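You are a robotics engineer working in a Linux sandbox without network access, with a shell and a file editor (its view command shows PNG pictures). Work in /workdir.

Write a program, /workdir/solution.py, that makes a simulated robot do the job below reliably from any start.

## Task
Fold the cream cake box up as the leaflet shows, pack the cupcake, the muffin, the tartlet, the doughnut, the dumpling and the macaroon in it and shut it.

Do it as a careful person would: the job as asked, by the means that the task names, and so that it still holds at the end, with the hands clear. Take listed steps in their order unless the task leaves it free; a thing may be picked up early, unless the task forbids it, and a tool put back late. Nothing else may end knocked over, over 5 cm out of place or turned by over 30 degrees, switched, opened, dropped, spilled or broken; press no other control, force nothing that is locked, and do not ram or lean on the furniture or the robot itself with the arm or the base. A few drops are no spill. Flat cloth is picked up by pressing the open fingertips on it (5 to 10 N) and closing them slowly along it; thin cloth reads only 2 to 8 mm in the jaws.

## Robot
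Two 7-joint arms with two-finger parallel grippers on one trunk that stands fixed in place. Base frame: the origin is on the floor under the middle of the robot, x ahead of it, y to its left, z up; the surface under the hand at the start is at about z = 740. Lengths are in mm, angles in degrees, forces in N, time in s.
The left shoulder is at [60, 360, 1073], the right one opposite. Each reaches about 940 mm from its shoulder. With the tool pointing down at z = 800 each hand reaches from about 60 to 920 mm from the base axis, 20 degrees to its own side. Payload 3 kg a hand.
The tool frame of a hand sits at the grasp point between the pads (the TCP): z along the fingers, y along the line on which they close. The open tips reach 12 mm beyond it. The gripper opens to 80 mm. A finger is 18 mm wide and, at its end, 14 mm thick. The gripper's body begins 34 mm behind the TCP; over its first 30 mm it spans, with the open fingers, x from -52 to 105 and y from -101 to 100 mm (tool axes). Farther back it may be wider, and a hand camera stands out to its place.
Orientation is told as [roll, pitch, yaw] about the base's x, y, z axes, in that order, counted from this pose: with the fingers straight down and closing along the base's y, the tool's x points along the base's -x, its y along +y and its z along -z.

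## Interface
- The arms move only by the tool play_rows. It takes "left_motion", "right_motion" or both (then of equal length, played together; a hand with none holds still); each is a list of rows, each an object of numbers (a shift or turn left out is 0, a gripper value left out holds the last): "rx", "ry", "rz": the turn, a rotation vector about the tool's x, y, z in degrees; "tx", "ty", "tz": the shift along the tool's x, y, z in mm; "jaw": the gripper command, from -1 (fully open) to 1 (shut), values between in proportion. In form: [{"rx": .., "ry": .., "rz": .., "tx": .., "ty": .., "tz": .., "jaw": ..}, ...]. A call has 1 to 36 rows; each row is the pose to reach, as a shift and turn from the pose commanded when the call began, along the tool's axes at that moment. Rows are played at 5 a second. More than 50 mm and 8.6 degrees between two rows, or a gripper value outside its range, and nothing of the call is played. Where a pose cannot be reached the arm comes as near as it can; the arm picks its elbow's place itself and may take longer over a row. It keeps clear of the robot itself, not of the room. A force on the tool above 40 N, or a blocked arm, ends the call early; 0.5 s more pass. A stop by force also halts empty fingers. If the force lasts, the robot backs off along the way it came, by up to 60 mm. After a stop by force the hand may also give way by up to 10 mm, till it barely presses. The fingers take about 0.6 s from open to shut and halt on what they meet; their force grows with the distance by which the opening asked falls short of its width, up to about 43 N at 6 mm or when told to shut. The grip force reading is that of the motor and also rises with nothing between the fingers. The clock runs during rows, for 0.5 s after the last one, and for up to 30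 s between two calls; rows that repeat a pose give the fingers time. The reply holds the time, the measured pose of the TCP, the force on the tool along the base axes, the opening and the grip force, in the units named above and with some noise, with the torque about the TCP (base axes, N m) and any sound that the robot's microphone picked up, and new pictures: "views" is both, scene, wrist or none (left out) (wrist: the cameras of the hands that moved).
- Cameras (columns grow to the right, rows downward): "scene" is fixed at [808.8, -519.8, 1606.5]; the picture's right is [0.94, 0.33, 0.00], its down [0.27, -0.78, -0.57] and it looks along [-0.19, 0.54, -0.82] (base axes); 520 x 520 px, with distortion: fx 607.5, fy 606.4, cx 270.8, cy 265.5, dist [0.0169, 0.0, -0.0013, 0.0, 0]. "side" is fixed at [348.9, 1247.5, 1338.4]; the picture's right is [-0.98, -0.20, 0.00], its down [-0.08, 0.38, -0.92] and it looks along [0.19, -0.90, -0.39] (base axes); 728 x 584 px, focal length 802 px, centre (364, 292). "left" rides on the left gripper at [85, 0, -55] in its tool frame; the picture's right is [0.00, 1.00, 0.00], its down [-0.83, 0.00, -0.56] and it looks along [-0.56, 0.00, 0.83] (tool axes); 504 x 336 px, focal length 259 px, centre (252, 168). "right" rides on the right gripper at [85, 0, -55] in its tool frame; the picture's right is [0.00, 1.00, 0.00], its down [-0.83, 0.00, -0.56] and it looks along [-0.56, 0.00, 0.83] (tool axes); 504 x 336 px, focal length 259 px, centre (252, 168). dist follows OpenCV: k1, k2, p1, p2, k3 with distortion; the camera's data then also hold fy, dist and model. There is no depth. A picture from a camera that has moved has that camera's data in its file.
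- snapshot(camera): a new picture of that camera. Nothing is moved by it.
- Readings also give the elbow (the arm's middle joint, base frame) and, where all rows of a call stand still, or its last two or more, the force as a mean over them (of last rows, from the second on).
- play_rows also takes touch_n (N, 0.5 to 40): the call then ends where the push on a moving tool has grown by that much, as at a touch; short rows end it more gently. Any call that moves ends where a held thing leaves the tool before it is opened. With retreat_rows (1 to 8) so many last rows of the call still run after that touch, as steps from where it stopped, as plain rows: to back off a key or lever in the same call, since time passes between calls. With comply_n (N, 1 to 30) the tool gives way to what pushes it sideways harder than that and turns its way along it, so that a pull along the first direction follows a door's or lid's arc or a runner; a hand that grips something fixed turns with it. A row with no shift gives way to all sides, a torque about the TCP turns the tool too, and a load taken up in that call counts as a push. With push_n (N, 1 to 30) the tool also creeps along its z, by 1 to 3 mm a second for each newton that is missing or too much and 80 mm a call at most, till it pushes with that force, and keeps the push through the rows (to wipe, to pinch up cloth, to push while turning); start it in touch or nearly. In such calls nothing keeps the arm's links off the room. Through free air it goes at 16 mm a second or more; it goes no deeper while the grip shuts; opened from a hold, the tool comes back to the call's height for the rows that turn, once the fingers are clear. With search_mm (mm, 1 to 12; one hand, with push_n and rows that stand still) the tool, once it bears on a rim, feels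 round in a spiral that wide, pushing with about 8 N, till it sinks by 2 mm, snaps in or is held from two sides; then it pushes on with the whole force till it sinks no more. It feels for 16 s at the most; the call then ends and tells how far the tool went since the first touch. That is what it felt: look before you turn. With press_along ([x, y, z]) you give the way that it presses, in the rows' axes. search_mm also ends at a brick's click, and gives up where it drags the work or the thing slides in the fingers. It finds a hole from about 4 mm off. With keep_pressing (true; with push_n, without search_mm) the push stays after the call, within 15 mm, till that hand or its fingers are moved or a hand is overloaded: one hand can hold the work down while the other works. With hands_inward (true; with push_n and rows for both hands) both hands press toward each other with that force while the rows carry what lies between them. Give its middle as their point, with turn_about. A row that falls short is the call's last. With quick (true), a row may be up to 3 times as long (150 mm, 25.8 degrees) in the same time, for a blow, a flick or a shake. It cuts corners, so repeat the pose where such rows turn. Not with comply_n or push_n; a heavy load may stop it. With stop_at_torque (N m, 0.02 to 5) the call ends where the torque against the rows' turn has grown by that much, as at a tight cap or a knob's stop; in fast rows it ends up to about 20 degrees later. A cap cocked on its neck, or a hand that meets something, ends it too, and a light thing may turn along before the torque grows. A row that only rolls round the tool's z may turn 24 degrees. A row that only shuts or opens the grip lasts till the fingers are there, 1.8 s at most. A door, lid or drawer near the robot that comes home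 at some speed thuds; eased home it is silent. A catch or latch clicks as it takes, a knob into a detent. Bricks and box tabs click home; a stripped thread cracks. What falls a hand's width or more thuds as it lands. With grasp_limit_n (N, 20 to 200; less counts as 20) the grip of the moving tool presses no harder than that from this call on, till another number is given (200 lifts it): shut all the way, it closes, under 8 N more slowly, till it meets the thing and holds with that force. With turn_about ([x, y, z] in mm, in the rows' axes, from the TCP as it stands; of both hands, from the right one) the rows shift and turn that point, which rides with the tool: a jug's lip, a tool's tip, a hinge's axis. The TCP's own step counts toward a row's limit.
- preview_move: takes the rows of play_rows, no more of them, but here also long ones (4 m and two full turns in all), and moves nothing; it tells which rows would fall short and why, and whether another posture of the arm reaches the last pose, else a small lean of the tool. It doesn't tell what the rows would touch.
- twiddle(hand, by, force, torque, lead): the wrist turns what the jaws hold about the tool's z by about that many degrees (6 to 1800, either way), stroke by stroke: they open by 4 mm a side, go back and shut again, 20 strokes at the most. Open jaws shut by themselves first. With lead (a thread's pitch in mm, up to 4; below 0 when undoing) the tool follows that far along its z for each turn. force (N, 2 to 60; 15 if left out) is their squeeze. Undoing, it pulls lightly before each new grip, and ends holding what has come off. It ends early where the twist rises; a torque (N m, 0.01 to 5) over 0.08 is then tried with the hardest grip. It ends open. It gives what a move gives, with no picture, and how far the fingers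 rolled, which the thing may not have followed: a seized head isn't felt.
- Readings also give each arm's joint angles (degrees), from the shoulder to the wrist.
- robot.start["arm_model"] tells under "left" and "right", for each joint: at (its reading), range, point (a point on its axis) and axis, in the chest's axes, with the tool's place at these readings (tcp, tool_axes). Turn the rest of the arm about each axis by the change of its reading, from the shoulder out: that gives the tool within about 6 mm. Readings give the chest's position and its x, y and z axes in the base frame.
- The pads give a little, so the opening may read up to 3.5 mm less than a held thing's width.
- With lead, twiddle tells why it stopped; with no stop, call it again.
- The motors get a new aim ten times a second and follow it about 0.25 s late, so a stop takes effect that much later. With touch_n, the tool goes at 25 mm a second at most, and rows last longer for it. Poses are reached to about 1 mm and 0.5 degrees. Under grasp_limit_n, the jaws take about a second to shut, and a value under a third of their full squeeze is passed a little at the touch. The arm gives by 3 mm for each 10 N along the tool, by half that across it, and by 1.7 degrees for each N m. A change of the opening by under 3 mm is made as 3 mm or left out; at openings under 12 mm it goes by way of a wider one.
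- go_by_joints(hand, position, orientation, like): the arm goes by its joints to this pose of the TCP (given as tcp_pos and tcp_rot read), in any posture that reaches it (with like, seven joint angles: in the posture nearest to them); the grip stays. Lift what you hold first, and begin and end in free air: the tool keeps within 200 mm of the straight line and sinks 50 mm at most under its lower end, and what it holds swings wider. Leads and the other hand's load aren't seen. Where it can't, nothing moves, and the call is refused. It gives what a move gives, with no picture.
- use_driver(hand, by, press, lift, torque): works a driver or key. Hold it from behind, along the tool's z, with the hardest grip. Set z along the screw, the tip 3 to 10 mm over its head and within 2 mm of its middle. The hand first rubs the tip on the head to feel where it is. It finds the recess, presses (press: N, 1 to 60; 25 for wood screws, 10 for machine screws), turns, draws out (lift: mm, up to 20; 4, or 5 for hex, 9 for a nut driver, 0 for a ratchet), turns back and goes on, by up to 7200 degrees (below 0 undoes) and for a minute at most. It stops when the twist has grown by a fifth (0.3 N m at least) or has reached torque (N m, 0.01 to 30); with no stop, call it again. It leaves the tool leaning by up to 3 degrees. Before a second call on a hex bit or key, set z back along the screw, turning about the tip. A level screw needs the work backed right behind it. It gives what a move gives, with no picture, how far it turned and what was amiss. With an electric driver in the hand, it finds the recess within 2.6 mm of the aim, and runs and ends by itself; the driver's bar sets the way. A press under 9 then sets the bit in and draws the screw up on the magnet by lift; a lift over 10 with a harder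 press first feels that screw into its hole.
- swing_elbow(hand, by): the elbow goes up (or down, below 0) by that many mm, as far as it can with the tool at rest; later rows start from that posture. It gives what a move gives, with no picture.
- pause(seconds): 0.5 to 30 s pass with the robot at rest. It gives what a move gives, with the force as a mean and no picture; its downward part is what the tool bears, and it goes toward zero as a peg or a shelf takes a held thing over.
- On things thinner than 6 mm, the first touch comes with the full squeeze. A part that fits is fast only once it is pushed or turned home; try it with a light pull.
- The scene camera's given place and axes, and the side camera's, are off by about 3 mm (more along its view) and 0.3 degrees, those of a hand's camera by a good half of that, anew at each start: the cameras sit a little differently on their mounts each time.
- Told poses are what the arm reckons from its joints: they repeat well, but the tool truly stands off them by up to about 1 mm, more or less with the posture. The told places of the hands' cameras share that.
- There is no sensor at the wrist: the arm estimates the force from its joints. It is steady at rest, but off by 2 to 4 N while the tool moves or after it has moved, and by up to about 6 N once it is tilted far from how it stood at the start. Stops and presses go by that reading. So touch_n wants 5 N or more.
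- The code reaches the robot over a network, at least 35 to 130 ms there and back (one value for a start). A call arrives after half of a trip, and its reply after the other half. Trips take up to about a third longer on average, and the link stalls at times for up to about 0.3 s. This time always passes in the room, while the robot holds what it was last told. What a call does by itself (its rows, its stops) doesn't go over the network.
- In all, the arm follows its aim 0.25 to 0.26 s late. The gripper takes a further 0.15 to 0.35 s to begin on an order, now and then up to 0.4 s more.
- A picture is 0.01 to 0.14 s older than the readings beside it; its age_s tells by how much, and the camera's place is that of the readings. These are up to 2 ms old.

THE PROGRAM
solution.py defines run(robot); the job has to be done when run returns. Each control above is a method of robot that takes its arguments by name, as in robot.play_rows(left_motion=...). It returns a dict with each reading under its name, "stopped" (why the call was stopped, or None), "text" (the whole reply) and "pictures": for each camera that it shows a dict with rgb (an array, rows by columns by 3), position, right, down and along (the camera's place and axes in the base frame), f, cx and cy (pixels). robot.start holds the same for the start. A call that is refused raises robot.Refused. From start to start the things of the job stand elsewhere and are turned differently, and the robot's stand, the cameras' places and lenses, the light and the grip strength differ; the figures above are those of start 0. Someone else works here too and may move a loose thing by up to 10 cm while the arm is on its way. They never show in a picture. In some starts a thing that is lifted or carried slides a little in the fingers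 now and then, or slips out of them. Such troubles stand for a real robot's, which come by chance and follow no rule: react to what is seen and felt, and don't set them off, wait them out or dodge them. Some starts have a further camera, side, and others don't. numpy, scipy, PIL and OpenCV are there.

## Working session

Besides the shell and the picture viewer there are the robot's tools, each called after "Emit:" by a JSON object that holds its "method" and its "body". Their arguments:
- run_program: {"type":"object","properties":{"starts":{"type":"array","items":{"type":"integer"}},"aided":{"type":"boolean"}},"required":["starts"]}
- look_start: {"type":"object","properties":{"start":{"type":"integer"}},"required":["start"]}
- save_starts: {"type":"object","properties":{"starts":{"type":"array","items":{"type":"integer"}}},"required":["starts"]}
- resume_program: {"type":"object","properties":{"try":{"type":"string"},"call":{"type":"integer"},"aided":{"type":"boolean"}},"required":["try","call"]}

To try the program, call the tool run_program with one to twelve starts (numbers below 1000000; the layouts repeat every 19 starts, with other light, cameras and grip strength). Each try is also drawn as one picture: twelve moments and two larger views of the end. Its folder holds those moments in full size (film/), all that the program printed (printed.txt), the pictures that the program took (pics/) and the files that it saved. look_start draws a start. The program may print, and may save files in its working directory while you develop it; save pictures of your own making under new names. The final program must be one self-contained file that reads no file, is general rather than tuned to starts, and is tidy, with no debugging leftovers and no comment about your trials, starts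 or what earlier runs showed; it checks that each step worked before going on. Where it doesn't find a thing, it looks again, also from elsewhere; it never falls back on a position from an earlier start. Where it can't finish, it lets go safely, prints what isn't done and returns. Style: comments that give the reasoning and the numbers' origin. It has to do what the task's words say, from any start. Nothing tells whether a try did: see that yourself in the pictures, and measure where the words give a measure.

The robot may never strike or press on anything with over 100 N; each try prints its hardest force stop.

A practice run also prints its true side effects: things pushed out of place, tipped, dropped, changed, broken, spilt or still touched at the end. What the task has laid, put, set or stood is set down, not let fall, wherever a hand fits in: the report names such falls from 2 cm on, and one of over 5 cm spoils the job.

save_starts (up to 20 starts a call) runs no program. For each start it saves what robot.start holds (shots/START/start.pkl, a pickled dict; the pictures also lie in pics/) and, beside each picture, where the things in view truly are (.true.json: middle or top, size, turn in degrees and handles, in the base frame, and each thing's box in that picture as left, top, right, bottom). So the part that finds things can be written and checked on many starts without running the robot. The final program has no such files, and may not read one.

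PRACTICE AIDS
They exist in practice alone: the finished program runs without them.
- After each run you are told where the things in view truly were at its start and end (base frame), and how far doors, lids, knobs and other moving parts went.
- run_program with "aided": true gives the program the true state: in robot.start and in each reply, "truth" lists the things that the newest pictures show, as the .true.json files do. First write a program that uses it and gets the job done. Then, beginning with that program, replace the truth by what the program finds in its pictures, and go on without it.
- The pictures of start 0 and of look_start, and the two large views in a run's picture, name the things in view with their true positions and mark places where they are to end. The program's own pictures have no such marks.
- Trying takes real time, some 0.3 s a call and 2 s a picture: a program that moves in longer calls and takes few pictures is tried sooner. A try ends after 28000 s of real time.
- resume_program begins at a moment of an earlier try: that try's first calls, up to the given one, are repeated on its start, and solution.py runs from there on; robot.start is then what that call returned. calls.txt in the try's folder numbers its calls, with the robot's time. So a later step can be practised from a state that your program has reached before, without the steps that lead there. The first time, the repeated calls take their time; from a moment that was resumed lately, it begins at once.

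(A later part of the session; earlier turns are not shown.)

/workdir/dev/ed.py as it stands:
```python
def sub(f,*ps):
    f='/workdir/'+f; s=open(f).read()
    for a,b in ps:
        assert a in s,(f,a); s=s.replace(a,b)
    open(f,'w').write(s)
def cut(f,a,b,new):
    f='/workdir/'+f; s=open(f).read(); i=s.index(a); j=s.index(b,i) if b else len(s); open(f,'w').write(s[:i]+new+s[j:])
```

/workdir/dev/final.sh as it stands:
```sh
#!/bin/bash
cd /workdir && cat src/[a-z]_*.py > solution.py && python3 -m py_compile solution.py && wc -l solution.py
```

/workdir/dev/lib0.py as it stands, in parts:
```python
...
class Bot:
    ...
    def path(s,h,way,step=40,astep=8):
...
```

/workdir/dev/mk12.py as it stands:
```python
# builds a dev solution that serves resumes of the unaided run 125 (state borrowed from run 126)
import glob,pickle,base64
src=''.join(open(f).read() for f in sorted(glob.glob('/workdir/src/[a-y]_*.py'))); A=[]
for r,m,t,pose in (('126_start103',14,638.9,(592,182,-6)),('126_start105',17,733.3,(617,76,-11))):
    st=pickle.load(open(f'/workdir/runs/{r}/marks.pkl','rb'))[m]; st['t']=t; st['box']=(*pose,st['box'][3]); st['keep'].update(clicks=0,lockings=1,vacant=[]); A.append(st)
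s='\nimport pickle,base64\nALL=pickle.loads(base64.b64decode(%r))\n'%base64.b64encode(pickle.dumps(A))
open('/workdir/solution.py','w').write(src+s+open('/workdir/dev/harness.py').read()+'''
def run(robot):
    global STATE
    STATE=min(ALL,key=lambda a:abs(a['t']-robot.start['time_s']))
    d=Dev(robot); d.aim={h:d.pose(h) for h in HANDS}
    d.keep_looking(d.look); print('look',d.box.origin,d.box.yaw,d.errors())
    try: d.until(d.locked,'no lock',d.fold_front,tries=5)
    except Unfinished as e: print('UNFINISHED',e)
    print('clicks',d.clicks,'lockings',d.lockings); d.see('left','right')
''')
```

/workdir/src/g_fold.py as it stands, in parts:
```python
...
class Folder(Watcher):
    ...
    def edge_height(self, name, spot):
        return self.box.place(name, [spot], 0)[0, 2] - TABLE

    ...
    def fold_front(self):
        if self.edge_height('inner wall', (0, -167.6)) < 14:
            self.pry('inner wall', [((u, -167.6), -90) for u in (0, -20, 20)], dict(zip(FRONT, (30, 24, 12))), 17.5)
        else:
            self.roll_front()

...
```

Emit:
{"method": "resume_program", "body": {"try": "125_start105", "call": 466, "aided": true}}

```text
start 105: the program ran to its end; ended at 882 s after 106 calls; force stops 5, the hardest at 57 N; side effects: none; picture: runs/132_start105/film.png
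truly, at the start (base frame, mm): cream cake box middle [636.0, 63.0, 741.0], turned -12.0 degrees; cupcake middle [492.0, -151.0, 754.0], turned -154.0 degrees; cream cake box inside top [637.0, 65.0, 743.0], turned -12.0 degrees; muffin middle [591.0, -186.0, 755.0], turned -128.0 degrees; tartlet middle [471.0, -275.0, 752.0], turned 101.0 degrees; doughnut middle [559.0, -358.0, 754.0], turned 46.0 degrees; dumpling middle [818.0, -194.0, 755.0], turned 92.0 degrees; macaroon middle [716.0, -247.0, 755.0], turned -104.0 degrees; cream cake box left side middle [518.0, 89.0, 741.0], turned to 0.0 degrees (shut 90.0, open 0.0); cream cake box left front ear middle [497.0, -9.0, 741.0], turned to -0.0 degrees (shut 90.0, open 0.0); cream cake box left back ear middle [539.0, 184.0, 741.0], turned to 0.0 degrees (shut 90.0, open 0.0); cream cake box front wall middle [615.0, -33.0, 741.0], turned to -0.0 degrees (shut 90.0, open 0.0); cream cake box wall top middle [610.0, -57.0, 741.0], turned to -0.0 degrees (shut 90.0, open 0.0); cream cake box inner wall middle [605.0, -81.0, 741.0], turned to 0.0 degrees (shut 90.0, open 0.0); cream cake box back wall middle [657.0, 159.0, 741.0], turned to -0.0 degrees (shut 90.0, open 0.0); cream cake box left lid wing middle [569.0, 276.0, 741.0], turned to 0.0 degrees (shut 90.0, open 0.0)
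truly, at the end (base frame, mm): cream cake box middle [617.0, 78.0, 742.0], turned -11.0 degrees; cupcake middle [492.0, -151.0, 754.0], turned -154.0 degrees; cream cake box inside top [617.0, 80.0, 743.0], turned -11.0 degrees; muffin middle [668.0, -140.0, 755.0], turned -127.0 degrees; tartlet middle [471.0, -275.0, 752.0], turned 101.0 degrees; doughnut middle [559.0, -358.0, 754.0], turned 46.0 degrees; dumpling middle [818.0, -194.0, 755.0], turned 92.0 degrees; macaroon middle [716.0, -247.0, 755.0], turned -104.0 degrees; cream cake box wall top middle [597.0, -22.0, 779.0], turned to 53.7 degrees (shut 90.0, open 0.0); cream cake box inner wall middle [601.0, -1.0, 786.0], turned to 62.3 degrees (shut 90.0, open 0.0); cream cake box lid middle [654.0, 266.0, 741.0], turned to 0.0 degrees (shut 90.0, open 0.0); cream cake box lid flap middle [671.0, 352.0, 742.0], turned to 0.0 degrees (shut 90.0, open 0.0); cream cake box front wall middle [599.0, -10.0, 759.0], turned to 51.6 degrees (shut 90.0, open 0.0); cream cake box left lid wing middle [546.0, 290.0, 742.0], turned to 0.2 degrees (shut 90.0, open 0.0); cream cake box right front ear middle [673.0, -9.0, 763.0], turned to 86.8 degrees (shut 90.0, open 0.0); cream cake box left back ear middle [558.0, 169.0, 764.0], turned to 80.1 degrees (shut 90.0, open 0.0)
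truly, parts that move: cream cake box left side turns from 90 (shut) to 0 (open) degrees: 0 at the start, 0 to 90.3 on the way, 90.2 at the end; cream cake box left front ear turns from 90 (shut) to 0 (open) degrees: -0 at the start, -0 to 89.6 on the way, 87.5 at the end; cream cake box left back ear turns from 90 (shut) to 0 (open) degrees: 0 at the start, 0 to 80.1 on the way, 80.1 at the end; cream cake box front wall turns from 90 (shut) to 0 (open) degrees: -0 at the start, -0 to 89.9 on the way, 51.6 at the end; cream cake box wall top turns from 90 (shut) to 0 (open) degrees: -0 at the start, -0 to 70.8 on the way, 53.7 at the end; cream cake box inner wall turns from 90 (shut) to 0 (open) degrees: 0 at the start, 0 to 109.4 on the way, 62.3 at the end; cream cake box back wall turns from 90 (shut) to 0 (open) degrees: -0 at the start, -0.2 to 0.1 on the way, -0 at the end; cream cake box left lid wing turns from 90 (shut) to 0 (open) degrees: 0 at the start, 0 to 0.2 on the way, 0.2 at the end
```

```bash
cd /workdir && cut -c1-170 runs/132_start105/log.txt | grep -v '^  l ' | head -70
```

```text
! look [614.9  75.2 740. ] -11.17411667234286 
== 0 fold_front 
 confirm v3 [0. 0.] 0.0  ANG ERR {'WT': (85, 70.0), 'IW': (95, 107.7)}
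  PAIR ('right', 0, 0) [   0. -111.   74.] hold ('left', -90, -17) (0, 60) 2.4 s cpu
  TXT ['stopped in row 3 (right hand): the force on the tool passed its limit at 57 N (the readings are from after the stop); the commanded pose is now the measured one']
  RECKON left [ 4.  -0.9 12. ] 0.9
  RECKON right [ 0.5  0.3 24.6] 0.3
! Setback: stopped in row 3 (right hand): the force on the tool passed its limit at 57 N
0 fold_front  t776 v4:  ANG ERR {'WT': (85, 70.4), 'IW': (95, 106.5)} real 48
== 1 fold_front 
 confirm v5 [0. 0.] 0.0  ANG ERR {'WT': (85, 70.2), 'IW': (95, 106.5)}
  PAIR ('right', 180, 0) [  -0. -111.   74.] hold ('left', -90, -17) (0, 60) 2.4 s cpu
  TXT ['stopped in row 2 (right hand): the force on the tool passed its limit at 40 N (the readings are from after the stop); the commanded pose is now the measured one']
  RECKON left [ 3.7 -1.6 11.7] 0.6
  RECKON right [-0.1  0.7 13.8] 0.2
! Setback: stopped in row 2 (right hand): the force on the tool passed its limit at 40 N
1 fold_front  t802 v6:  ANG ERR {'WT': (85, 70.5), 'IW': (95, 105.6)} real 80
== 2 fold_front 
 confirm v7 [0. 0.] 0.0  ANG ERR {'WT': (85, 70.3), 'IW': (95, 105.6)}
  PAIR ('right', 180, 0) [   0. -111.   74.] hold ('left', -90, -17) (0, 60) 2.5 s cpu
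  TXT ['stopped in row 4 (right hand): the force on the tool passed its limit at 51 N (the readings are from after the stop); the commanded pose is now the measured one']
  RECKON left [ 5.5 -1.  11.9] 1.0
  RECKON right [ 2.4  1.6 29.1] 2.5
  r 818.4 [   2.1 -108.7   60. ] e [ 2.1  2.  43.2] F [-2.3  0.1  3.9] w 75.6 0.0 | oF [ 0.5 -0.3  4. ]
! Setback: stopped in row 4 (right hand): the force on the tool passed its limit at 51 N
  RECKON right [ 0.4  1.8 -0.2] 0.5
2 fold_front  t828 v8:  ANG ERR {'WT': (85, 70.6), 'IW': (95, 104.6)} real 113
== 3 fold_front 
 confirm v9 [0. 0.] 0.0  ANG ERR {'WT': (85, 70.3), 'IW': (95, 104.7)}
  PAIR ('right', 180, 0) [   0. -111.   74.] hold ('left', -90, -17) (0, 60) 2.5 s cpu
  TXT ['stopped in row 3 (right hand): the force on the tool passed its limit at 55 N (the readings are from after the stop); the commanded pose is now the measured one']
  RECKON left [ 2.7 -0.8 10. ] 0.5
  RECKON right [-0.5 -0.3 24.8] 0.3
! Setback: stopped in row 3 (right hand): the force on the tool passed its limit at 55 N
3 fold_front  t854 v10:  ANG ERR {'WT': (85, 70.6)} real 146
== 4 fold_front 
 confirm v11 [0. 0.] 0.0  ANG ERR {'WT': (85, 55.7), 'IW': (95, 62.3), 'FW': (90, 51.6)}
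  PAIR ('right', 180, 0) [   0. -111.   74.] hold ('left', -90, -17) (0, 60) 2.4 s cpu
  TXT ['stopped in row 4 (right hand): the force on the tool passed its limit at 51 N (the readings are from after the stop); the commanded pose is now the measured one']
  RECKON left [ 5.  -1.4 11.9] 0.7
  RECKON right [ 2.3  2.5 26.6] 2.9
! Setback: stopped in row 4 (right hand): the force on the tool passed its limit at 51 N
  RECKON right [ 0.5  1.3 -0.9] 0.6
4 fold_front  t881 v12: FW=48 WT=57 IW=44 ANG ERR {'IW': (44, 62.3)} real 180
! UNFINISHED no lock
! clicks 0 lockings 1
!  [-39. 225. 234.] F [ 1. -2.  1.] w 79.4 WT=54 IW=62 FW=52 RFE=87 LBE=80
```

```bash
cd /workdir && python3 - <<'E'
import sys; sys.path.insert(0,'dev')
from ed import *
sub('src/g_fold.py',("""        if self.edge_height('inner wall', (0, -167.6)) < 14:
""","""        if self.box.angles['front wall'] < 30 and self.edge_height('inner wall', (0, -167.6)) < 14:
"""))
E
python3 dev/mk12.py
```

```text
(no output)
```

Emit:
{"method": "resume_program", "body": {"try": "125_start105", "call": 466, "aided": true}}

```text
start 105: the program ran to its end; ended at 814 s after 53 calls; force stops 0; side effects: none; picture: runs/133_start105/film.png
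truly, at the start (base frame, mm): cream cake box middle [636.0, 63.0, 741.0], turned -12.0 degrees; cupcake middle [492.0, -151.0, 754.0], turned -154.0 degrees; cream cake box inside top [637.0, 65.0, 743.0], turned -12.0 degrees; muffin middle [591.0, -186.0, 755.0], turned -128.0 degrees; tartlet middle [471.0, -275.0, 752.0], turned 101.0 degrees; doughnut middle [559.0, -358.0, 754.0], turned 46.0 degrees; dumpling middle [818.0, -194.0, 755.0], turned 92.0 degrees; macaroon middle [716.0, -247.0, 755.0], turned -104.0 degrees; cream cake box left side middle [518.0, 89.0, 741.0], turned to 0.0 degrees (shut 90.0, open 0.0); cream cake box left front ear middle [497.0, -9.0, 741.0], turned to -0.0 degrees (shut 90.0, open 0.0); cream cake box left back ear middle [539.0, 184.0, 741.0], turned to 0.0 degrees (shut 90.0, open 0.0); cream cake box front wall middle [615.0, -33.0, 741.0], turned to -0.0 degrees (shut 90.0, open 0.0); cream cake box wall top middle [610.0, -57.0, 741.0], turned to -0.0 degrees (shut 90.0, open 0.0); cream cake box inner wall middle [605.0, -81.0, 741.0], turned to 0.0 degrees (shut 90.0, open 0.0); cream cake box back wall middle [657.0, 159.0, 741.0], turned to -0.0 degrees (shut 90.0, open 0.0); cream cake box left lid wing middle [569.0, 276.0, 741.0], turned to 0.0 degrees (shut 90.0, open 0.0)
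truly, at the end (base frame, mm): cream cake box middle [618.0, 75.0, 742.0], turned -11.0 degrees; cupcake middle [492.0, -151.0, 754.0], turned -154.0 degrees; cream cake box inside top [618.0, 77.0, 743.0], turned -11.0 degrees; muffin middle [668.0, -140.0, 755.0], turned -127.0 degrees; tartlet middle [471.0, -275.0, 752.0], turned 101.0 degrees; doughnut middle [559.0, -358.0, 754.0], turned 46.0 degrees; dumpling middle [818.0, -194.0, 755.0], turned 92.0 degrees; macaroon middle [716.0, -247.0, 755.0], turned -104.0 degrees; cream cake box wall top middle [604.0, 3.0, 785.0], turned to 86.4 degrees (shut 90.0, open 0.0); cream cake box lid middle [654.0, 263.0, 741.0], turned to 0.0 degrees (shut 90.0, open 0.0); cream cake box lid flap middle [671.0, 350.0, 741.0], turned to 0.0 degrees (shut 90.0, open 0.0); cream cake box left lid wing middle [546.0, 287.0, 742.0], turned to 0.2 degrees (shut 90.0, open 0.0); cream cake box front wall middle [603.0, 0.0, 763.0], turned to 89.3 degrees (shut 90.0, open 0.0); cream cake box inner wall middle [605.0, 7.0, 764.0], turned to 92.7 degrees (shut 90.0, open 0.0); cream cake box left back ear middle [559.0, 166.0, 763.0], turned to 80.1 degrees (shut 90.0, open 0.0); cream cake box back wall middle [637.0, 172.0, 742.0], turned to -0.0 degrees (shut 90.0, open 0.0)
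truly, parts that move: cream cake box left side turns from 90 (shut) to 0 (open) degrees: 0 at the start, 0 to 90.2 on the way, 90.1 at the end; cream cake box left front ear turns from 90 (shut) to 0 (open) degrees: -0 at the start, -0 to 89.6 on the way, 89.6 at the end; cream cake box left back ear turns from 90 (shut) to 0 (open) degrees: 0 at the start, 0 to 80.1 on the way, 80.1 at the end; cream cake box front wall turns from 90 (shut) to 0 (open) degrees: -0 at the start, -0 to 89.9 on the way, 89.3 at the end; cream cake box wall top turns from 90 (shut) to 0 (open) degrees: -0 at the start, -0 to 86.4 on the way, 86.4 at the end; cream cake box inner wall turns from 90 (shut) to 0 (open) degrees: 0 at the start, 0 to 108 on the way, 92.7 at the end; cream cake box back wall turns from 90 (shut) to 0 (open) degrees: -0 at the start, -0.4 to -0 on the way, -0 at the end; cream cake box left lid wing turns from 90 (shut) to 0 (open) degrees: 0 at the start, 0 to 0.2 on the way, 0.2 at the end
```

```bash
cd /workdir && cut -c1-150 runs/133_start105/log.txt | grep -v '^  l ' | head -70; cat dev/dry.py | head -60
```

```text
! look [614.9  75.3 740. ] -11.170984908602037 
== 0 fold_front 
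 confirm v3 [0. 0.] 0.0  ANG ERR {'WT': (85, 70.2), 'IW': (95, 107.3)}
  PAIR ('right', 0, 0) [ -0. -61.  74.] hold ('left', -90, -17) (0, 105) 3.5 s cpu
  r 773.4 [ -0.1 -71.   49.7] e [-0.1 -0.3 -0.3] F [-2.1 -0.9 -1.7] w 40.7 0.1 | oF [-0.1 -1.   1.8]
  r 774.5 [ -0.1 -69.2  47. ] e [-0.1 -0.1  0. ] F [-0.9 -2.  -1.1] w 37.6 0.1 | oF [-0.2 -0.9  1.8]
  r 775.7 [  0.  -67.9  43.5] e [ 0.  -0.4 -0.5] F [-1.8  0.4  0.5] w 34.6 0.0 | oF [-0.1 -0.9  1.9]
  r 776.9 [ -0.  -66.   39.9] e [-0.  -0.1 -1.1] F [-1.2  1.  -0.2] w 31.5 0.1 | oF [-0.  -0.8  1.8]
  r 778.0 [ -0.2 -64.4  37.3] e [-0.2 -0.1 -0.7] F [-0.8  1.9 -1. ] w 27.6 0.2 | oF [-0.  -0.8  1.8]
  r 779.2 [ -0.4 -64.3  32.5] e [-0.4  0.  -0.9] F [-1.2  0.2 -0.2] w 27.6 0.0 | oF [-0.1 -0.9  1.8]
  r 780.3 [ -0.1 -64.   28.3] e [-0.1  0.3 -0.5] F [-2.5 -1.6 -0.6] w 27.6 0.0 | oF [-0.1 -0.9  1.8]
  r 781.5 [  0.2 -64.   23.7] e [ 0.2  0.3 -0.5] F [-3.   0.1 -1.1] w 27.6 0.0 | oF [-0.1 -0.9  1.8]
  r 782.6 [ -0.4 -64.5  18.8] e [-0.4 -0.2 -0.8] F [-1.3  0.5 -0.3] w 27.6 0.0 | oF [-0.  -0.8  1.8]
  r 783.8 [ -0.4 -64.3  14.7] e [-0.4  0.  -0.3] F [-2.3 -0.3  1.2] w 27.6 0.0 | oF [-0.  -1.   1.8]
  r 785.9 [ -0.4 -71.7  18.4] e [-0.4  0.1 -0.6] F [-1.4  1.2 -1.9] w 12.7 0.3 | oF [-0.  -1.   1.8]
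  r 788.7 [  0.1 -73.7  18.5] e [ 0.1 -0.2 -0.5] F [-2.1 -0.   1.7] w 9.3 17.5 | oF [-0.4  1.   0.9]
  TXT ['heard: click, click']
  r 792.7 [  1.4 -71.3  16.4] e [1.4 2.2 5.4] F [-1.4  2.2 10.6] w 9.3 17.4 | oF [ 1.2 -0.2  2.2]
  r 795.4 [  0.  -66.3  19.3] e [ 0.  -0.  -0.7] F [-1.   1.5 -0.8] w 24.3 0.1 | oF [ 1.  -0.1  2.2]
  r 801.4 [ -1.3 -74.2  57.4] e [ 1.7  2.3 11.9] F [-3.  -0.3 22.9] w 0.0 31.3 | oF [ 1.4 -0.7  2. ]
0 fold_front  t812 v4:  real 91
! clicks 2 lockings 2
!  [-39. 227. 234.] F [-0. -1.  0.] w 79.8 WT=86 FW=89 IW=93 LBE=80
# dry run of planning on saved starts: strokes are taken to succeed
import sys,os
G={}; exec(open('/workdir/solution.py').read(),G); globals().update({k:v for k,v in G.items() if not k.startswith('__')})
class Fake:
    Refused=KeyError
    def __init__(s,n):
        s.start=pickle.load(open(f'/workdir/shots/{n}/start.pkl','rb')); s.r=dict(s.start); s.r['text']=''; s.r['stopped']=None
    def preview_move(s,**k): return s.r
    def pause(s,**k): s.r['time_s']+=k['seconds']; return s.r
    def play_rows(s,**k):
        for h in HANDS:
            if h+'_motion' not in k: continue
            p=np.array(s.r[h+'_tcp_pos']); R=Rotation.from_euler('xyz',s.r[h+'_tcp_rot'],degrees=True).as_matrix()@DOWNWARD; P0,S0=p,R
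            for w in k[h+'_motion']:
                P=p+R@[w['tx'],w['ty'],w['tz']]; S=R@Rotation.from_rotvec([w['rx'],w['ry'],w['rz']],degrees=True).as_matrix()
                assert np.linalg.norm(P-P0)<50 and np.degrees(Rotation.from_matrix(S0.T@S).magnitude())<8.6,(P-P0,np.degrees(Rotation.from_matrix(S0.T@S).magnitude()))
                P0,S0=P,S; s.r[h+'_grip_width']=40*(1-w['jaw'])
            s.r[h+'_wrist_force']=[0,0,25]; s.r[h+'_grip_force']=2; s.r[h+'_tcp_pos']=P; s.r[h+'_tcp_rot']=Rotation.from_matrix(S@DOWNWARD).as_euler('xyz',degrees=True); n=len(k[h+'_motion'])
        s.r['time_s']=round(s.r['time_s']+0.6+n/5,1)
        return s.r
class Dry(Dev):
    def survey(s):
        V=[View(n,s.robot.start['pictures'][n],s.mounts[n]) for n in CAMERAS]
        s.box=fit_box(V,search_box(V,Box(570,150,0),(200,200,56)),mounts=True); s.note_leaflet(V); s.table=find_table(V); s.note_pastries(V); s.look_round(300); s.look_out(); s.after={}
    def views(s,*n): return [None]*len(n)
    def centre_on(s,h,pose):
        s.src=pose.p[:2]; s.avoid([p for p in s.loose+s.boxed if np.linalg.norm(p-pose.p[:2])>CUP]); return pose
    def go_for_pastry(s):
        h,a,b=super().go_for_pastry(); s.dst=b.p; print(' ',h[0],round(np.degrees(np.arcsin(a.R[2,0]))),round(s.arms[h].yaw(b)-s.box.yaw),s.box.local(b.p)[:2].round(),end=''); return h,a,b
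    def pack_one(s):
        super().pack_one(); s.loose=[p for p in s.loose if np.linalg.norm(p-s.src)>5]; (s.boxed if s.dst[2]>762 else s.loose).append(s.dst[:2]); s.avoid(s.loose+s.boxed)
    def shut_lid(s): super().shut_lid(); print(' shut',s.box.origin[:2],round(s.box.yaw),end='')
    def mark(s,n): s.marks.append(0)
    def confirm(s,*h): return [None]*2
    def lean_in(s,*a): pass
    def strike_off(s,*a): pass
    def curl_under(s,*a): pass
    def look(s): s.box=s.box.bent(s.after); s.after={}; s.look_out()
    def slide(s,p): super().slide(p); s.box=Box(*p,s.box.angles); print(' ->',p.round(),end='')
    def set_up(s,st,moving,*a):
        c=super().set_up(st,moving,*a); s.after={k:max(3,.63*(v-7.4)) for k,v in moving.items()}
        if moving.get('front wall')==90: s.after={**moving,'left side':89,'right side':89,'left front ear':90,'right front ear':90}
        if moving.get('back wall') in (0,8): s.after.update({'back wall':8,'lid':0})
        if moving.get('back wall',0)>80: s.after={'back wall':52,'lid':20} if moving['lid']>20 else {'back wall':45,'lid':5}
        return c
    def attempt(s,stroke,*a):
        b=s.box; Job.attempt(s,stroke,*a)
        log('==',stroke.__name__,a)
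if os.path.exists('/workdir/dev/dry2.py'): exec(open('/workdir/dev/dry2.py').read())
import builtins; print=G['print']=builtins.print
G['Dev']=Dry; G['bare_share']=lambda *a:0; G['find_boxed']=lambda *a:[]
os.chdir('/tmp'); open('log.txt','w')
for n in sys.argv[1:]:
    print('=====',n,end=''); r=Fake(int(n)); t=time.time(); G['run'](r); print(' t',r.r['time_s'],'cpu',round(time.time()-t),flush=True)
```

```bash
cd /workdir && dev/final.sh && cp -r src dev/src_ctx11
```

```text
1824 solution.py
```

Emit:
{"method": "run_program", "body": {"starts": [209,210,211,212,213,217,219,220,221,222]}}

```text
start 209: the program ran to its end; ended at 808 s after 489 calls; force stops 0; side effects: none; picture: runs/134_start209/film.png
truly, at the start (base frame, mm): cream cake box middle [572.0, 117.0, 741.0], turned 1.0 degrees; cupcake middle [590.0, -228.0, 754.0], turned -3.0 degrees; cream cake box inside top [572.0, 119.0, 743.0], turned 1.0 degrees; muffin middle [720.0, -254.0, 755.0], turned -153.0 degrees; tartlet middle [611.0, -96.0, 752.0], turned 5.0 degrees; doughnut middle [448.0, -168.0, 754.0], turned 89.0 degrees; dumpling middle [528.0, -154.0, 755.0], turned -11.0 degrees; macaroon middle [733.0, -76.0, 755.0], turned 81.0 degrees; cream cake box right side middle [693.0, 119.0, 741.0], turned to 0.0 degrees (shut 90.0, open 0.0); cream cake box right back ear middle [691.0, 217.0, 741.0], turned to 0.0 degrees (shut 90.0, open 0.0); cream cake box back wall middle [570.0, 215.0, 741.0], turned to -0.0 degrees (shut 90.0, open 0.0); cream cake box front wall middle [574.0, 19.0, 741.0], turned to -0.0 degrees (shut 90.0, open 0.0); cream cake box right front ear middle [695.0, 19.0, 741.0], turned to -0.0 degrees (shut 90.0, open 0.0);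 cream cake box wall top middle [575.0, -6.0, 741.0], turned to -0.0 degrees (shut 90.0, open 0.0); cream cake box right lid wing middle [679.0, 313.0, 741.0], turned to 0.0 degrees (shut 90.0, open 0.0); cream cake box lid middle [569.0, 308.0, 741.0], turned to 0.0 degrees (shut 90.0, open 0.0)
truly, at the end (base frame, mm): cream cake box middle [547.0, 170.0, 742.0], turned -12.0 degrees; cupcake middle [590.0, -228.0, 754.0], turned -3.0 degrees; cream cake box inside top [547.0, 171.0, 743.0], turned -12.0 degrees; muffin middle [720.0, -254.0, 755.0], turned -153.0 degrees; tartlet middle [611.0, -96.0, 752.0], turned 5.0 degrees; doughnut middle [448.0, -168.0, 754.0], turned 89.0 degrees; dumpling middle [528.0, -154.0, 755.0], turned -11.0 degrees; macaroon middle [733.0, -76.0, 755.0], turned 81.0 degrees; cream cake box lid middle [586.0, 357.0, 741.0], turned to 0.1 degrees (shut 90.0, open 0.0); cream cake box lid flap middle [604.0, 444.0, 742.0], turned to 0.0 degrees (shut 90.0, open 0.0); cream cake box left lid wing middle [478.0, 382.0, 742.0], turned to 0.1 degrees (shut 90.0, open 0.0); cream cake box wall top middle [523.0, 56.0, 747.0], turned to 154.8 degrees (shut 90.0, open 0.0); cream cake box right front ear middle [610.0, 92.0, 767.0], turned to 113.1 degrees (shut 90.0, open 0.0); cream cake box inner wall middle [528.0, 80.0, 747.0], turned to 21.3 degrees (shut 90.0, open 0.0); cream cake box front wall middle [527.0, 73.0, 744.0], turned to 5.9 degrees (shut 90.0, open 0.0); cream cake box left back ear middle [487.0, 261.0, 766.0], turned to 80.8 degrees (shut 90.0, open 0.0)
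truly, parts that move: cream cake box right side turns from 90 (shut) to 0 (open) degrees: 0 at the start, 0 to 149.5 on the way, 80.9 at the end; cream cake box right back ear turns from 90 (shut) to 0 (open) degrees: 0 at the start, -39.8 to 140.6 on the way, 80.2 at the end; cream cake box back wall turns from 90 (shut) to 0 (open) degrees: -0 at the start, -0.7 to 0.1 on the way, -0.2 at the end; cream cake box front wall turns from 90 (shut) to 0 (open) degrees: -0 at the start, -0.1 to 26.5 on the way, 5.9 at the end; cream cake box right front ear turns from 90 (shut) to 0 (open) degrees: -0 at the start, -39.9 to 128.5 on the way, 113.1 at the end; cream cake box wall top turns from 90 (shut) to 0 (open) degrees: -0 at the start, -0 to 157.4 on the way, 154.8 at the end; cream cake box right lid wing turns from 90 (shut) to 0 (open) degrees: 0 at the start, 0 to 0.1 on the way, 0.1 at the end; cream cake box lid turns from 90 (shut) to 0 (open) degrees: 0 at the start, -0.1 to 0.2 on the way, 0.1 at the end
Setback: the hands found no room at the left side
Looking again: the box is not to be made out
Looking again: the box is not to be made out
Looking again: the box is not to be made out
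Not done, since the work cannot be seen: folding the box, packing the pastries, shutting the lid

start 210: the program ran to its end; ended at 1587 s after 965 calls; force stops 0; side effects: none; picture: runs/134_start210/film.png
truly, at the start (base frame, mm): cream cake box middle [552.0, 118.0, 741.0], turned -9.0 degrees; cupcake middle [383.0, -326.0, 754.0], turned -102.0 degrees; cream cake box inside top [552.0, 120.0, 743.0], turned -9.0 degrees; muffin middle [615.0, -231.0, 755.0], turned 43.0 degrees; tartlet middle [656.0, -146.0, 752.0], turned -150.0 degrees; doughnut middle [534.0, -325.0, 754.0], turned -160.0 degrees; dumpling middle [522.0, -151.0, 755.0], turned 54.0 degrees; macaroon middle [455.0, -370.0, 755.0], turned 89.0 degrees; cream cake box left side middle [433.0, 137.0, 741.0], turned to 0.0 degrees (shut 90.0, open 0.0); cream cake box left front ear middle [417.0, 38.0, 741.0], turned to -0.0 degrees (shut 90.0, open 0.0); cream cake box front wall middle [537.0, 21.0, 741.0], turned to -0.0 degrees (shut 90.0, open 0.0); cream cake box wall top middle [533.0, -4.0, 741.0], turned to -0.0 degrees (shut 90.0, open 0.0); cream cake box inner wall middle [529.0, -28.0, 741.0], turned to 0.0 degrees (shut 90.0, open 0.0); cream cake box left back ear middle [448.0, 233.0, 741.0], turned to 0.0 degrees (shut 90.0, open 0.0); cream cake box back wall middle [568.0, 215.0, 741.0], turned to -0.0 degrees (shut 90.0, open 0.0); cream cake box right front ear middle [655.0, 0.0, 741.0], turned to -0.0 degrees (shut 90.0, open 0.0)
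truly, at the end (base frame, mm): cream cake box middle [554.0, 129.0, 741.0], turned -6.0 degrees; cupcake middle [601.0, 101.0, 757.0], turned -100.0 degrees; cream cake box inside top [554.0, 130.0, 743.0], turned -6.0 degrees; muffin middle [502.0, 166.0, 758.0], turned 42.0 degrees; tartlet middle [610.0, 154.0, 755.0], turned -149.0 degrees; doughnut middle [550.0, 106.0, 757.0], turned -159.0 degrees; dumpling middle [557.0, 161.0, 758.0], turned 54.0 degrees; macaroon middle [496.0, 113.0, 758.0], turned 89.0 degrees; cream cake box back wall middle [562.0, 206.0, 763.0], turned to 87.1 degrees (shut 90.0, open 0.0); cream cake box left back ear middle [487.0, 209.0, 763.0], turned to 89.3 degrees (shut 90.0, open 0.0); cream cake box right back ear middle [636.0, 194.0, 763.0], turned to 89.3 degrees (shut 90.0, open 0.0); cream cake box lid middle [554.0, 136.0, 784.0], turned to 93.5 degrees (shut 90.0, open 0.0); cream cake box left lid wing middle [459.0, 143.0, 767.0], turned to 87.3 degrees (shut 90.0, open 0.0); cream cake box right lid wing middle [649.0, 123.0, 767.0], turned to 87.8 degrees (shut 90.0, open 0.0); cream cake box left side middle [455.0, 139.0, 763.0], turned to 89.2 degrees (shut 90.0, open 0.0); cream cake box right side middle [652.0, 118.0, 763.0], turned to 89.2 degrees (shut 90.0, open 0.0)
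truly, parts that move: cream cake box left side turns from 90 (shut) to 0 (open) degrees: 0 at the start, -0.1 to 151.9 on the way, 89.2 at the end; cream cake box left front ear turns from 90 (shut) to 0 (open) degrees: -0 at the start, -49.6 to 129.2 on the way, 89.5 at the end; cream cake box front wall turns from 90 (shut) to 0 (open) degrees: -0 at the start, -0.1 to 90.6 on the way, 89.3 at the end; cream cake box wall top turns from 90 (shut) to 0 (open) degrees: -0 at the start, -0 to 98.5 on the way, 86.6 at the end; cream cake box inner wall turns from 90 (shut) to 0 (open) degrees: 0 at the start, -1.4 to 107.5 on the way, 92.4 at the end; cream cake box left back ear turns from 90 (shut) to 0 (open) degrees: 0 at the start, -49.6 to 142.1 on the way, 89.3 at the end; cream cake box back wall turns from 90 (shut) to 0 (open) degrees: -0 at the start, -0.2 to 90.6 on the way, 87.1 at the end; cream cake box right front ear turns from 90 (shut) to 0 (open) degrees: -0 at the start, -39.5 to 126.6 on the way, 89.5 at the end
Setback: a pose was out of reach
Setback: a pose was out of reach
Setback: a pose was out of reach
The box is folded, packed and shut.

start 211: the program ran to its end; ended at 1597 s after 1148 calls; force stops 0; side effects: none; picture: runs/134_start211/film.png
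truly, at the start (base frame, mm): cream cake box middle [508.0, 101.0, 741.0], turned 3.0 degrees; cupcake middle [413.0, -88.0, 754.0], turned 136.0 degrees; cream cake box inside top [508.0, 102.0, 743.0], turned 3.0 degrees; muffin middle [713.0, -21.0, 755.0], turned 141.0 degrees; tartlet middle [433.0, -195.0, 752.0], turned -25.0 degrees; doughnut middle [570.0, -135.0, 754.0], turned 98.0 degrees; dumpling middle [720.0, 69.0, 755.0], turned 6.0 degrees; macaroon middle [654.0, -188.0, 755.0], turned 100.0 degrees; cream cake box back wall middle [503.0, 199.0, 741.0], turned to -0.0 degrees (shut 90.0, open 0.0); cream cake box lid middle [499.0, 292.0, 741.0], turned to 0.0 degrees (shut 90.0, open 0.0); cream cake box left back ear middle [383.0, 192.0, 741.0], turned to 0.0 degrees (shut 90.0, open 0.0); cream cake box right back ear middle [624.0, 204.0, 741.0], turned to 0.0 degrees (shut 90.0, open 0.0); cream cake box left side middle [388.0, 95.0, 741.0], turned to 0.0 degrees (shut 90.0, open 0.0); cream cake box left lid wing middle [388.0, 289.0, 741.0], turned to 0.0 degrees (shut 90.0, open 0.0); cream cake box right lid wing middle [609.0, 300.0, 741.0], turned to 0.0 degrees (shut 90.0, open 0.0); cream cake box right side middle [629.0, 107.0, 741.0], turned to 0.0 degrees (shut 90.0, open 0.0)
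truly, at the end (base frame, mm): cream cake box middle [534.0, 177.0, 741.0], turned -5.0 degrees; cupcake middle [481.0, 213.0, 757.0], turned 135.0 degrees; cream cake box inside top [534.0, 179.0, 743.0], turned -5.0 degrees; muffin middle [591.0, 205.0, 758.0], turned 141.0 degrees; tartlet middle [479.0, 161.0, 755.0], turned -25.0 degrees; doughnut middle [531.0, 156.0, 757.0], turned 98.0 degrees; dumpling middle [538.0, 211.0, 758.0], turned 5.0 degrees; macaroon middle [581.0, 153.0, 758.0], turned 100.0 degrees; cream cake box back wall middle [541.0, 254.0, 763.0], turned to 87.2 degrees (shut 90.0, open 0.0); cream cake box left back ear middle [466.0, 257.0, 763.0], turned to 89.3 degrees (shut 90.0, open 0.0); cream cake box right back ear middle [615.0, 243.0, 763.0], turned to 89.3 degrees (shut 90.0, open 0.0); cream cake box lid middle [534.0, 184.0, 782.0], turned to 95.0 degrees (shut 90.0, open 0.0); cream cake box left lid wing middle [440.0, 190.0, 765.0], turned to 87.9 degrees (shut 90.0, open 0.0); cream cake box right lid wing middle [629.0, 173.0, 765.0], turned to 87.5 degrees (shut 90.0, open 0.0); cream cake box left side middle [435.0, 186.0, 763.0], turned to 89.6 degrees (shut 90.0, open 0.0); cream cake box right side middle [633.0, 168.0, 763.0], turned to 89.6 degrees (shut 90.0, open 0.0)
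truly, parts that move: cream cake box back wall turns from 90 (shut) to 0 (open) degrees: -0 at the start, -0.1 to 90.6 on the way, 87.2 at the end; cream cake box lid turns from 90 (shut) to 0 (open) degrees: 0 at the start, -2.2 to 95 on the way, 95 at the end; cream cake box left back ear turns from 90 (shut) to 0 (open) degrees: 0 at the start, -52.1 to 141 on the way, 89.3 at the end; cream cake box right back ear turns from 90 (shut) to 0 (open) degrees: 0 at the start, -35.7 to 138.6 on the way, 89.3 at the end; cream cake box left side turns from 90 (shut) to 0 (open) degrees: 0 at the start, 0 to 152.5 on the way, 89.6 at the end; cream cake box left lid wing turns from 90 (shut) to 0 (open) degrees: 0 at the start, 0 to 152.1 on the way, 87.9 at the end; cream cake box right lid wing turns from 90 (shut) to 0 (open) degrees: 0 at the start, 0 to 152.7 on the way, 87.5 at the end; cream cake box right side turns from 90 (shut) to 0 (open) degrees: 0 at the start, 0 to 148.5 on the way, 89.6 at the end
Setback: the hands found no room at the left back ear
Setback: the hands found no room at the left back ear
Setback: the hands found no room at the left back ear
The box is folded, packed and shut.

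start 212: the program ran to its end; ended at 1660 s after 938 calls; force stops 4, the hardest at 45 N; side effects: none; picture: runs/134_start212/film.png
truly, at the start (base frame, mm): cream cake box middle [700.0, 170.0, 741.0], turned -16.0 degrees; cupcake middle [646.0, -133.0, 754.0], turned 88.0 degrees; cream cake box inside top [700.0, 172.0, 743.0], turned -16.0 degrees; muffin middle [528.0, -93.0, 755.0], turned 71.0 degrees; tartlet middle [565.0, -221.0, 752.0], turned -165.0 degrees; doughnut middle [800.0, -245.0, 754.0], turned -129.0 degrees; dumpling middle [624.0, -60.0, 755.0], turned 104.0 degrees; macaroon middle [769.0, -102.0, 755.0], turned 109.0 degrees; cream cake box left front ear middle [556.0, 108.0, 741.0], turned to -0.0 degrees (shut 90.0, open 0.0); cream cake box left side middle [584.0, 204.0, 741.0], turned to 0.0 degrees (shut 90.0, open 0.0); cream cake box front wall middle [672.0, 76.0, 741.0], turned to -0.0 degrees (shut 90.0, open 0.0); cream cake box wall top middle [665.0, 52.0, 741.0], turned to -0.0 degrees (shut 90.0, open 0.0); cream cake box inner wall middle [658.0, 29.0, 741.0], turned to 0.0 degrees (shut 90.0, open 0.0); cream cake box left back ear middle [612.0, 298.0, 741.0], turned to 0.0 degrees (shut 90.0, open 0.0); cream cake box back wall middle [728.0, 264.0, 741.0], turned to -0.0 degrees (shut 90.0, open 0.0); cream cake box right front ear middle [787.0, 40.0, 741.0], turned to -0.0 degrees (shut 90.0, open 0.0)
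truly, at the end (base frame, mm): cream cake box middle [575.0, -126.0, 741.0], turned -14.0 degrees; cupcake middle [530.0, -77.0, 757.0], turned 87.0 degrees; cream cake box inside top [576.0, -125.0, 743.0], turned -14.0 degrees; muffin middle [637.0, -102.0, 758.0], turned 68.0 degrees; tartlet middle [622.0, -158.0, 755.0], turned -167.0 degrees; doughnut middle [520.0, -133.0, 757.0], turned -133.0 degrees; dumpling middle [585.0, -88.0, 758.0], turned 102.0 degrees; macaroon middle [571.0, -142.0, 758.0], turned 107.0 degrees; cream cake box lid flap middle [609.0, 11.0, 924.0], turned to 48.9 degrees (shut 90.0, open 0.0); cream cake box lid middle [606.0, -2.0, 842.0], turned to 23.5 degrees (shut 90.0, open 0.0); cream cake box left lid wing middle [509.0, 6.0, 849.0], turned to 86.6 degrees (shut 90.0, open 0.0); cream cake box wall top middle [558.0, -198.0, 785.0], turned to 85.4 degrees (shut 90.0, open 0.0); cream cake box right front ear middle [628.0, -215.0, 764.0], turned to 89.7 degrees (shut 90.0, open 0.0); cream cake box front wall middle [557.0, -201.0, 763.0], turned to 89.3 degrees (shut 90.0, open 0.0); cream cake box inner wall middle [559.0, -194.0, 764.0], turned to 93.6 degrees (shut 90.0, open 0.0); cream cake box right lid wing middle [698.0, -39.0, 849.0], turned to 74.0 degrees (shut 90.0, open 0.0)
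truly, parts that move: cream cake box left front ear turns from 90 (shut) to 0 (open) degrees: -0 at the start, -47.5 to 128.6 on the way, 89.5 at the end; cream cake box left side turns from 90 (shut) to 0 (open) degrees: 0 at the start, 0 to 153.4 on the way, 88.8 at the end; cream cake box front wall turns from 90 (shut) to 0 (open) degrees: -0 at the start, -0 to 90.8 on the way, 89.3 at the end; cream cake box wall top turns from 90 (shut) to 0 (open) degrees: -0 at the start, -0 to 98.5 on the way, 85.4 at the end; cream cake box inner wall turns from 90 (shut) to 0 (open) degrees: 0 at the start, -1.4 to 106 on the way, 93.6 at the end; cream cake box left back ear turns from 90 (shut) to 0 (open) degrees: 0 at the start, -47.9 to 141 on the way, 90 at the end; cream cake box back wall turns from 90 (shut) to 0 (open) degrees: -0 at the start, -0.5 to 90.8 on the way, 90.6 at the end; cream cake box right front ear turns from 90 (shut) to 0 (open) degrees: -0 at the start, -12 to 127 on the way, 89.7 at the end
Setback: a pose was out of reach
Setback: a pose was out of reach
Setback: the pastry is not in the fingers
Setback: stopped in row 4 (left hand): the force on the tool passed its limit at 44 N (the readings are from after the stop); the commanded pose is now the measured one
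Setback: stopped in row 4 (left hand): the force on the tool passed its limit at 45 N (the readings are from after the stop); the commanded pose is now the measured one
Setback: stopped in row 2 (left hand): the force on the tool passed its limit at 43 N (the readings are from after the stop); the commanded pose is now the measured one
Setback: stopped in row 8 (left hand): the force on the tool passed its limit at 43 N (the readings are from after the stop); the commanded pose is now the measured one
Looking again: the box is not to be made out
Looking again: the box is not to be made out
Looking again: the box is not to be made out
Not done, since the work cannot be seen: shutting the lid

start 213: the program ran to its end; ended at 1481 s after 888 calls; force stops 0; side effects: none; picture: runs/134_start213/film.png
truly, at the start (base frame, mm): cream cake box middle [584.0, 150.0, 741.0], turned 0.0 degrees; cupcake middle [465.0, -120.0, 754.0], turned 124.0 degrees; cream cake box inside top [584.0, 152.0, 743.0], turned 0.0 degrees; muffin middle [565.0, -83.0, 755.0], turned 15.0 degrees; tartlet middle [477.0, -212.0, 752.0], turned -88.0 degrees; doughnut middle [648.0, -83.0, 754.0], turned 21.0 degrees; dumpling middle [593.0, -291.0, 755.0], turned -113.0 degrees; macaroon middle [612.0, -189.0, 755.0], turned -29.0 degrees; cream cake box front wall middle [583.0, 52.0, 741.0], turned to -0.0 degrees (shut 90.0, open 0.0); cream cake box wall top middle [583.0, 27.0, 741.0], turned to -0.0 degrees (shut 90.0, open 0.0); cream cake box left side middle [463.0, 151.0, 741.0], turned to 0.0 degrees (shut 90.0, open 0.0); cream cake box left front ear middle [463.0, 51.0, 741.0], turned to -0.0 degrees (shut 90.0, open 0.0); cream cake box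 inner wall middle [583.0, 3.0, 741.0], turned to 0.0 degrees (shut 90.0, open 0.0); cream cake box back wall middle [585.0, 249.0, 741.0], turned to -0.0 degrees (shut 90.0, open 0.0); cream cake box right side middle [705.0, 149.0, 741.0], turned to 0.0 degrees (shut 90.0, open 0.0); cream cake box left back ear middle [464.0, 249.0, 741.0], turned to 0.0 degrees (shut 90.0, open 0.0)
truly, at the end (base frame, mm): cream cake box middle [546.0, 159.0, 741.0], turned -4.0 degrees; cupcake middle [493.0, 195.0, 757.0], turned 124.0 degrees; cream cake box inside top [546.0, 161.0, 743.0], turned -4.0 degrees; muffin middle [545.0, 192.0, 758.0], turned 15.0 degrees; tartlet middle [595.0, 136.0, 755.0], turned -89.0 degrees; doughnut middle [602.0, 186.0, 757.0], turned 21.0 degrees; dumpling middle [488.0, 143.0, 758.0], turned -114.0 degrees; macaroon middle [546.0, 140.0, 758.0], turned -29.0 degrees; cream cake box back wall middle [551.0, 236.0, 763.0], turned to 88.2 degrees (shut 90.0, open 0.0); cream cake box right back ear middle [625.0, 228.0, 763.0], turned to 89.4 degrees (shut 90.0, open 0.0); cream cake box left back ear middle [476.0, 237.0, 763.0], turned to 89.4 degrees (shut 90.0, open 0.0); cream cake box lid middle [546.0, 166.0, 781.0], turned to 94.4 degrees (shut 90.0, open 0.0); cream cake box right lid wing middle [641.0, 157.0, 765.0], turned to 87.5 degrees (shut 90.0, open 0.0); cream cake box left lid wing middle [452.0, 170.0, 765.0], turned to 88.6 degrees (shut 90.0, open 0.0); cream cake box right side middle [645.0, 153.0, 763.0], turned to 89.5 degrees (shut 90.0, open 0.0); cream cake box left side middle [447.0, 166.0, 763.0], turned to 89.5 degrees (shut 90.0, open 0.0)
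truly, parts that move: cream cake box front wall turns from 90 (shut) to 0 (open) degrees: -0 at the start, -0.1 to 90.6 on the way, 89.3 at the end; cream cake box wall top turns from 90 (shut) to 0 (open) degrees: -0 at the start, -0 to 98.5 on the way, 86.3 at the end; cream cake box left side turns from 90 (shut) to 0 (open) degrees: 0 at the start, 0 to 152.8 on the way, 89.5 at the end; cream cake box left front ear turns from 90 (shut) to 0 (open) degrees: -0 at the start, -53 to 129.1 on the way, 89.5 at the end; cream cake box inner wall turns from 90 (shut) to 0 (open) degrees: 0 at the start, -1.4 to 101.5 on the way, 92.7 at the end; cream cake box back wall turns from 90 (shut) to 0 (open) degrees: -0 at the start, -0.1 to 90.6 on the way, 88.2 at the end; cream cake box right side turns from 90 (shut) to 0 (open) degrees: 0 at the start, 0 to 149.6 on the way, 89.5 at the end; cream cake box left back ear turns from 90 (shut) to 0 (open) degrees: 0 at the start, -53 to 140.8 on the way, 89.4 at the end
The box is folded, packed and shut.

start 217: the program ran to its end; ended at 1421 s after 810 calls; force stops 0; side effects: none; picture: runs/134_start217/film.png
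truly, at the start (base frame, mm): cream cake box middle [662.0, 133.0, 741.0], turned -3.0 degrees; cupcake middle [519.0, -62.0, 754.0], turned -92.0 degrees; cream cake box inside top [663.0, 135.0, 743.0], turned -3.0 degrees; muffin middle [491.0, -217.0, 755.0], turned 9.0 degrees; tartlet middle [425.0, -32.0, 752.0], turned 10.0 degrees; doughnut middle [654.0, -116.0, 754.0], turned -1.0 degrees; dumpling middle [582.0, -167.0, 755.0], turned -97.0 degrees; macaroon middle [710.0, -196.0, 755.0], turned 151.0 degrees; cream cake box left side middle [542.0, 139.0, 741.0], turned to 0.0 degrees (shut 90.0, open 0.0); cream cake box left back ear middle [547.0, 236.0, 741.0], turned to 0.0 degrees (shut 90.0, open 0.0); cream cake box left front ear middle [538.0, 39.0, 741.0], turned to -0.0 degrees (shut 90.0, open 0.0); cream cake box back wall middle [667.0, 232.0, 741.0], turned to -0.0 degrees (shut 90.0, open 0.0); cream cake box front wall middle [658.0, 35.0, 741.0], turned to -0.0 degrees (shut 90.0, open 0.0); cream cake box wall top middle [657.0, 10.0, 741.0], turned to -0.0 degrees (shut 90.0, open 0.0); cream cake box left lid wing middle [560.0, 332.0, 741.0], turned to 0.0 degrees (shut 90.0, open 0.0); cream cake box inner wall middle [656.0, -14.0, 741.0], turned to 0.0 degrees (shut 90.0, open 0.0)
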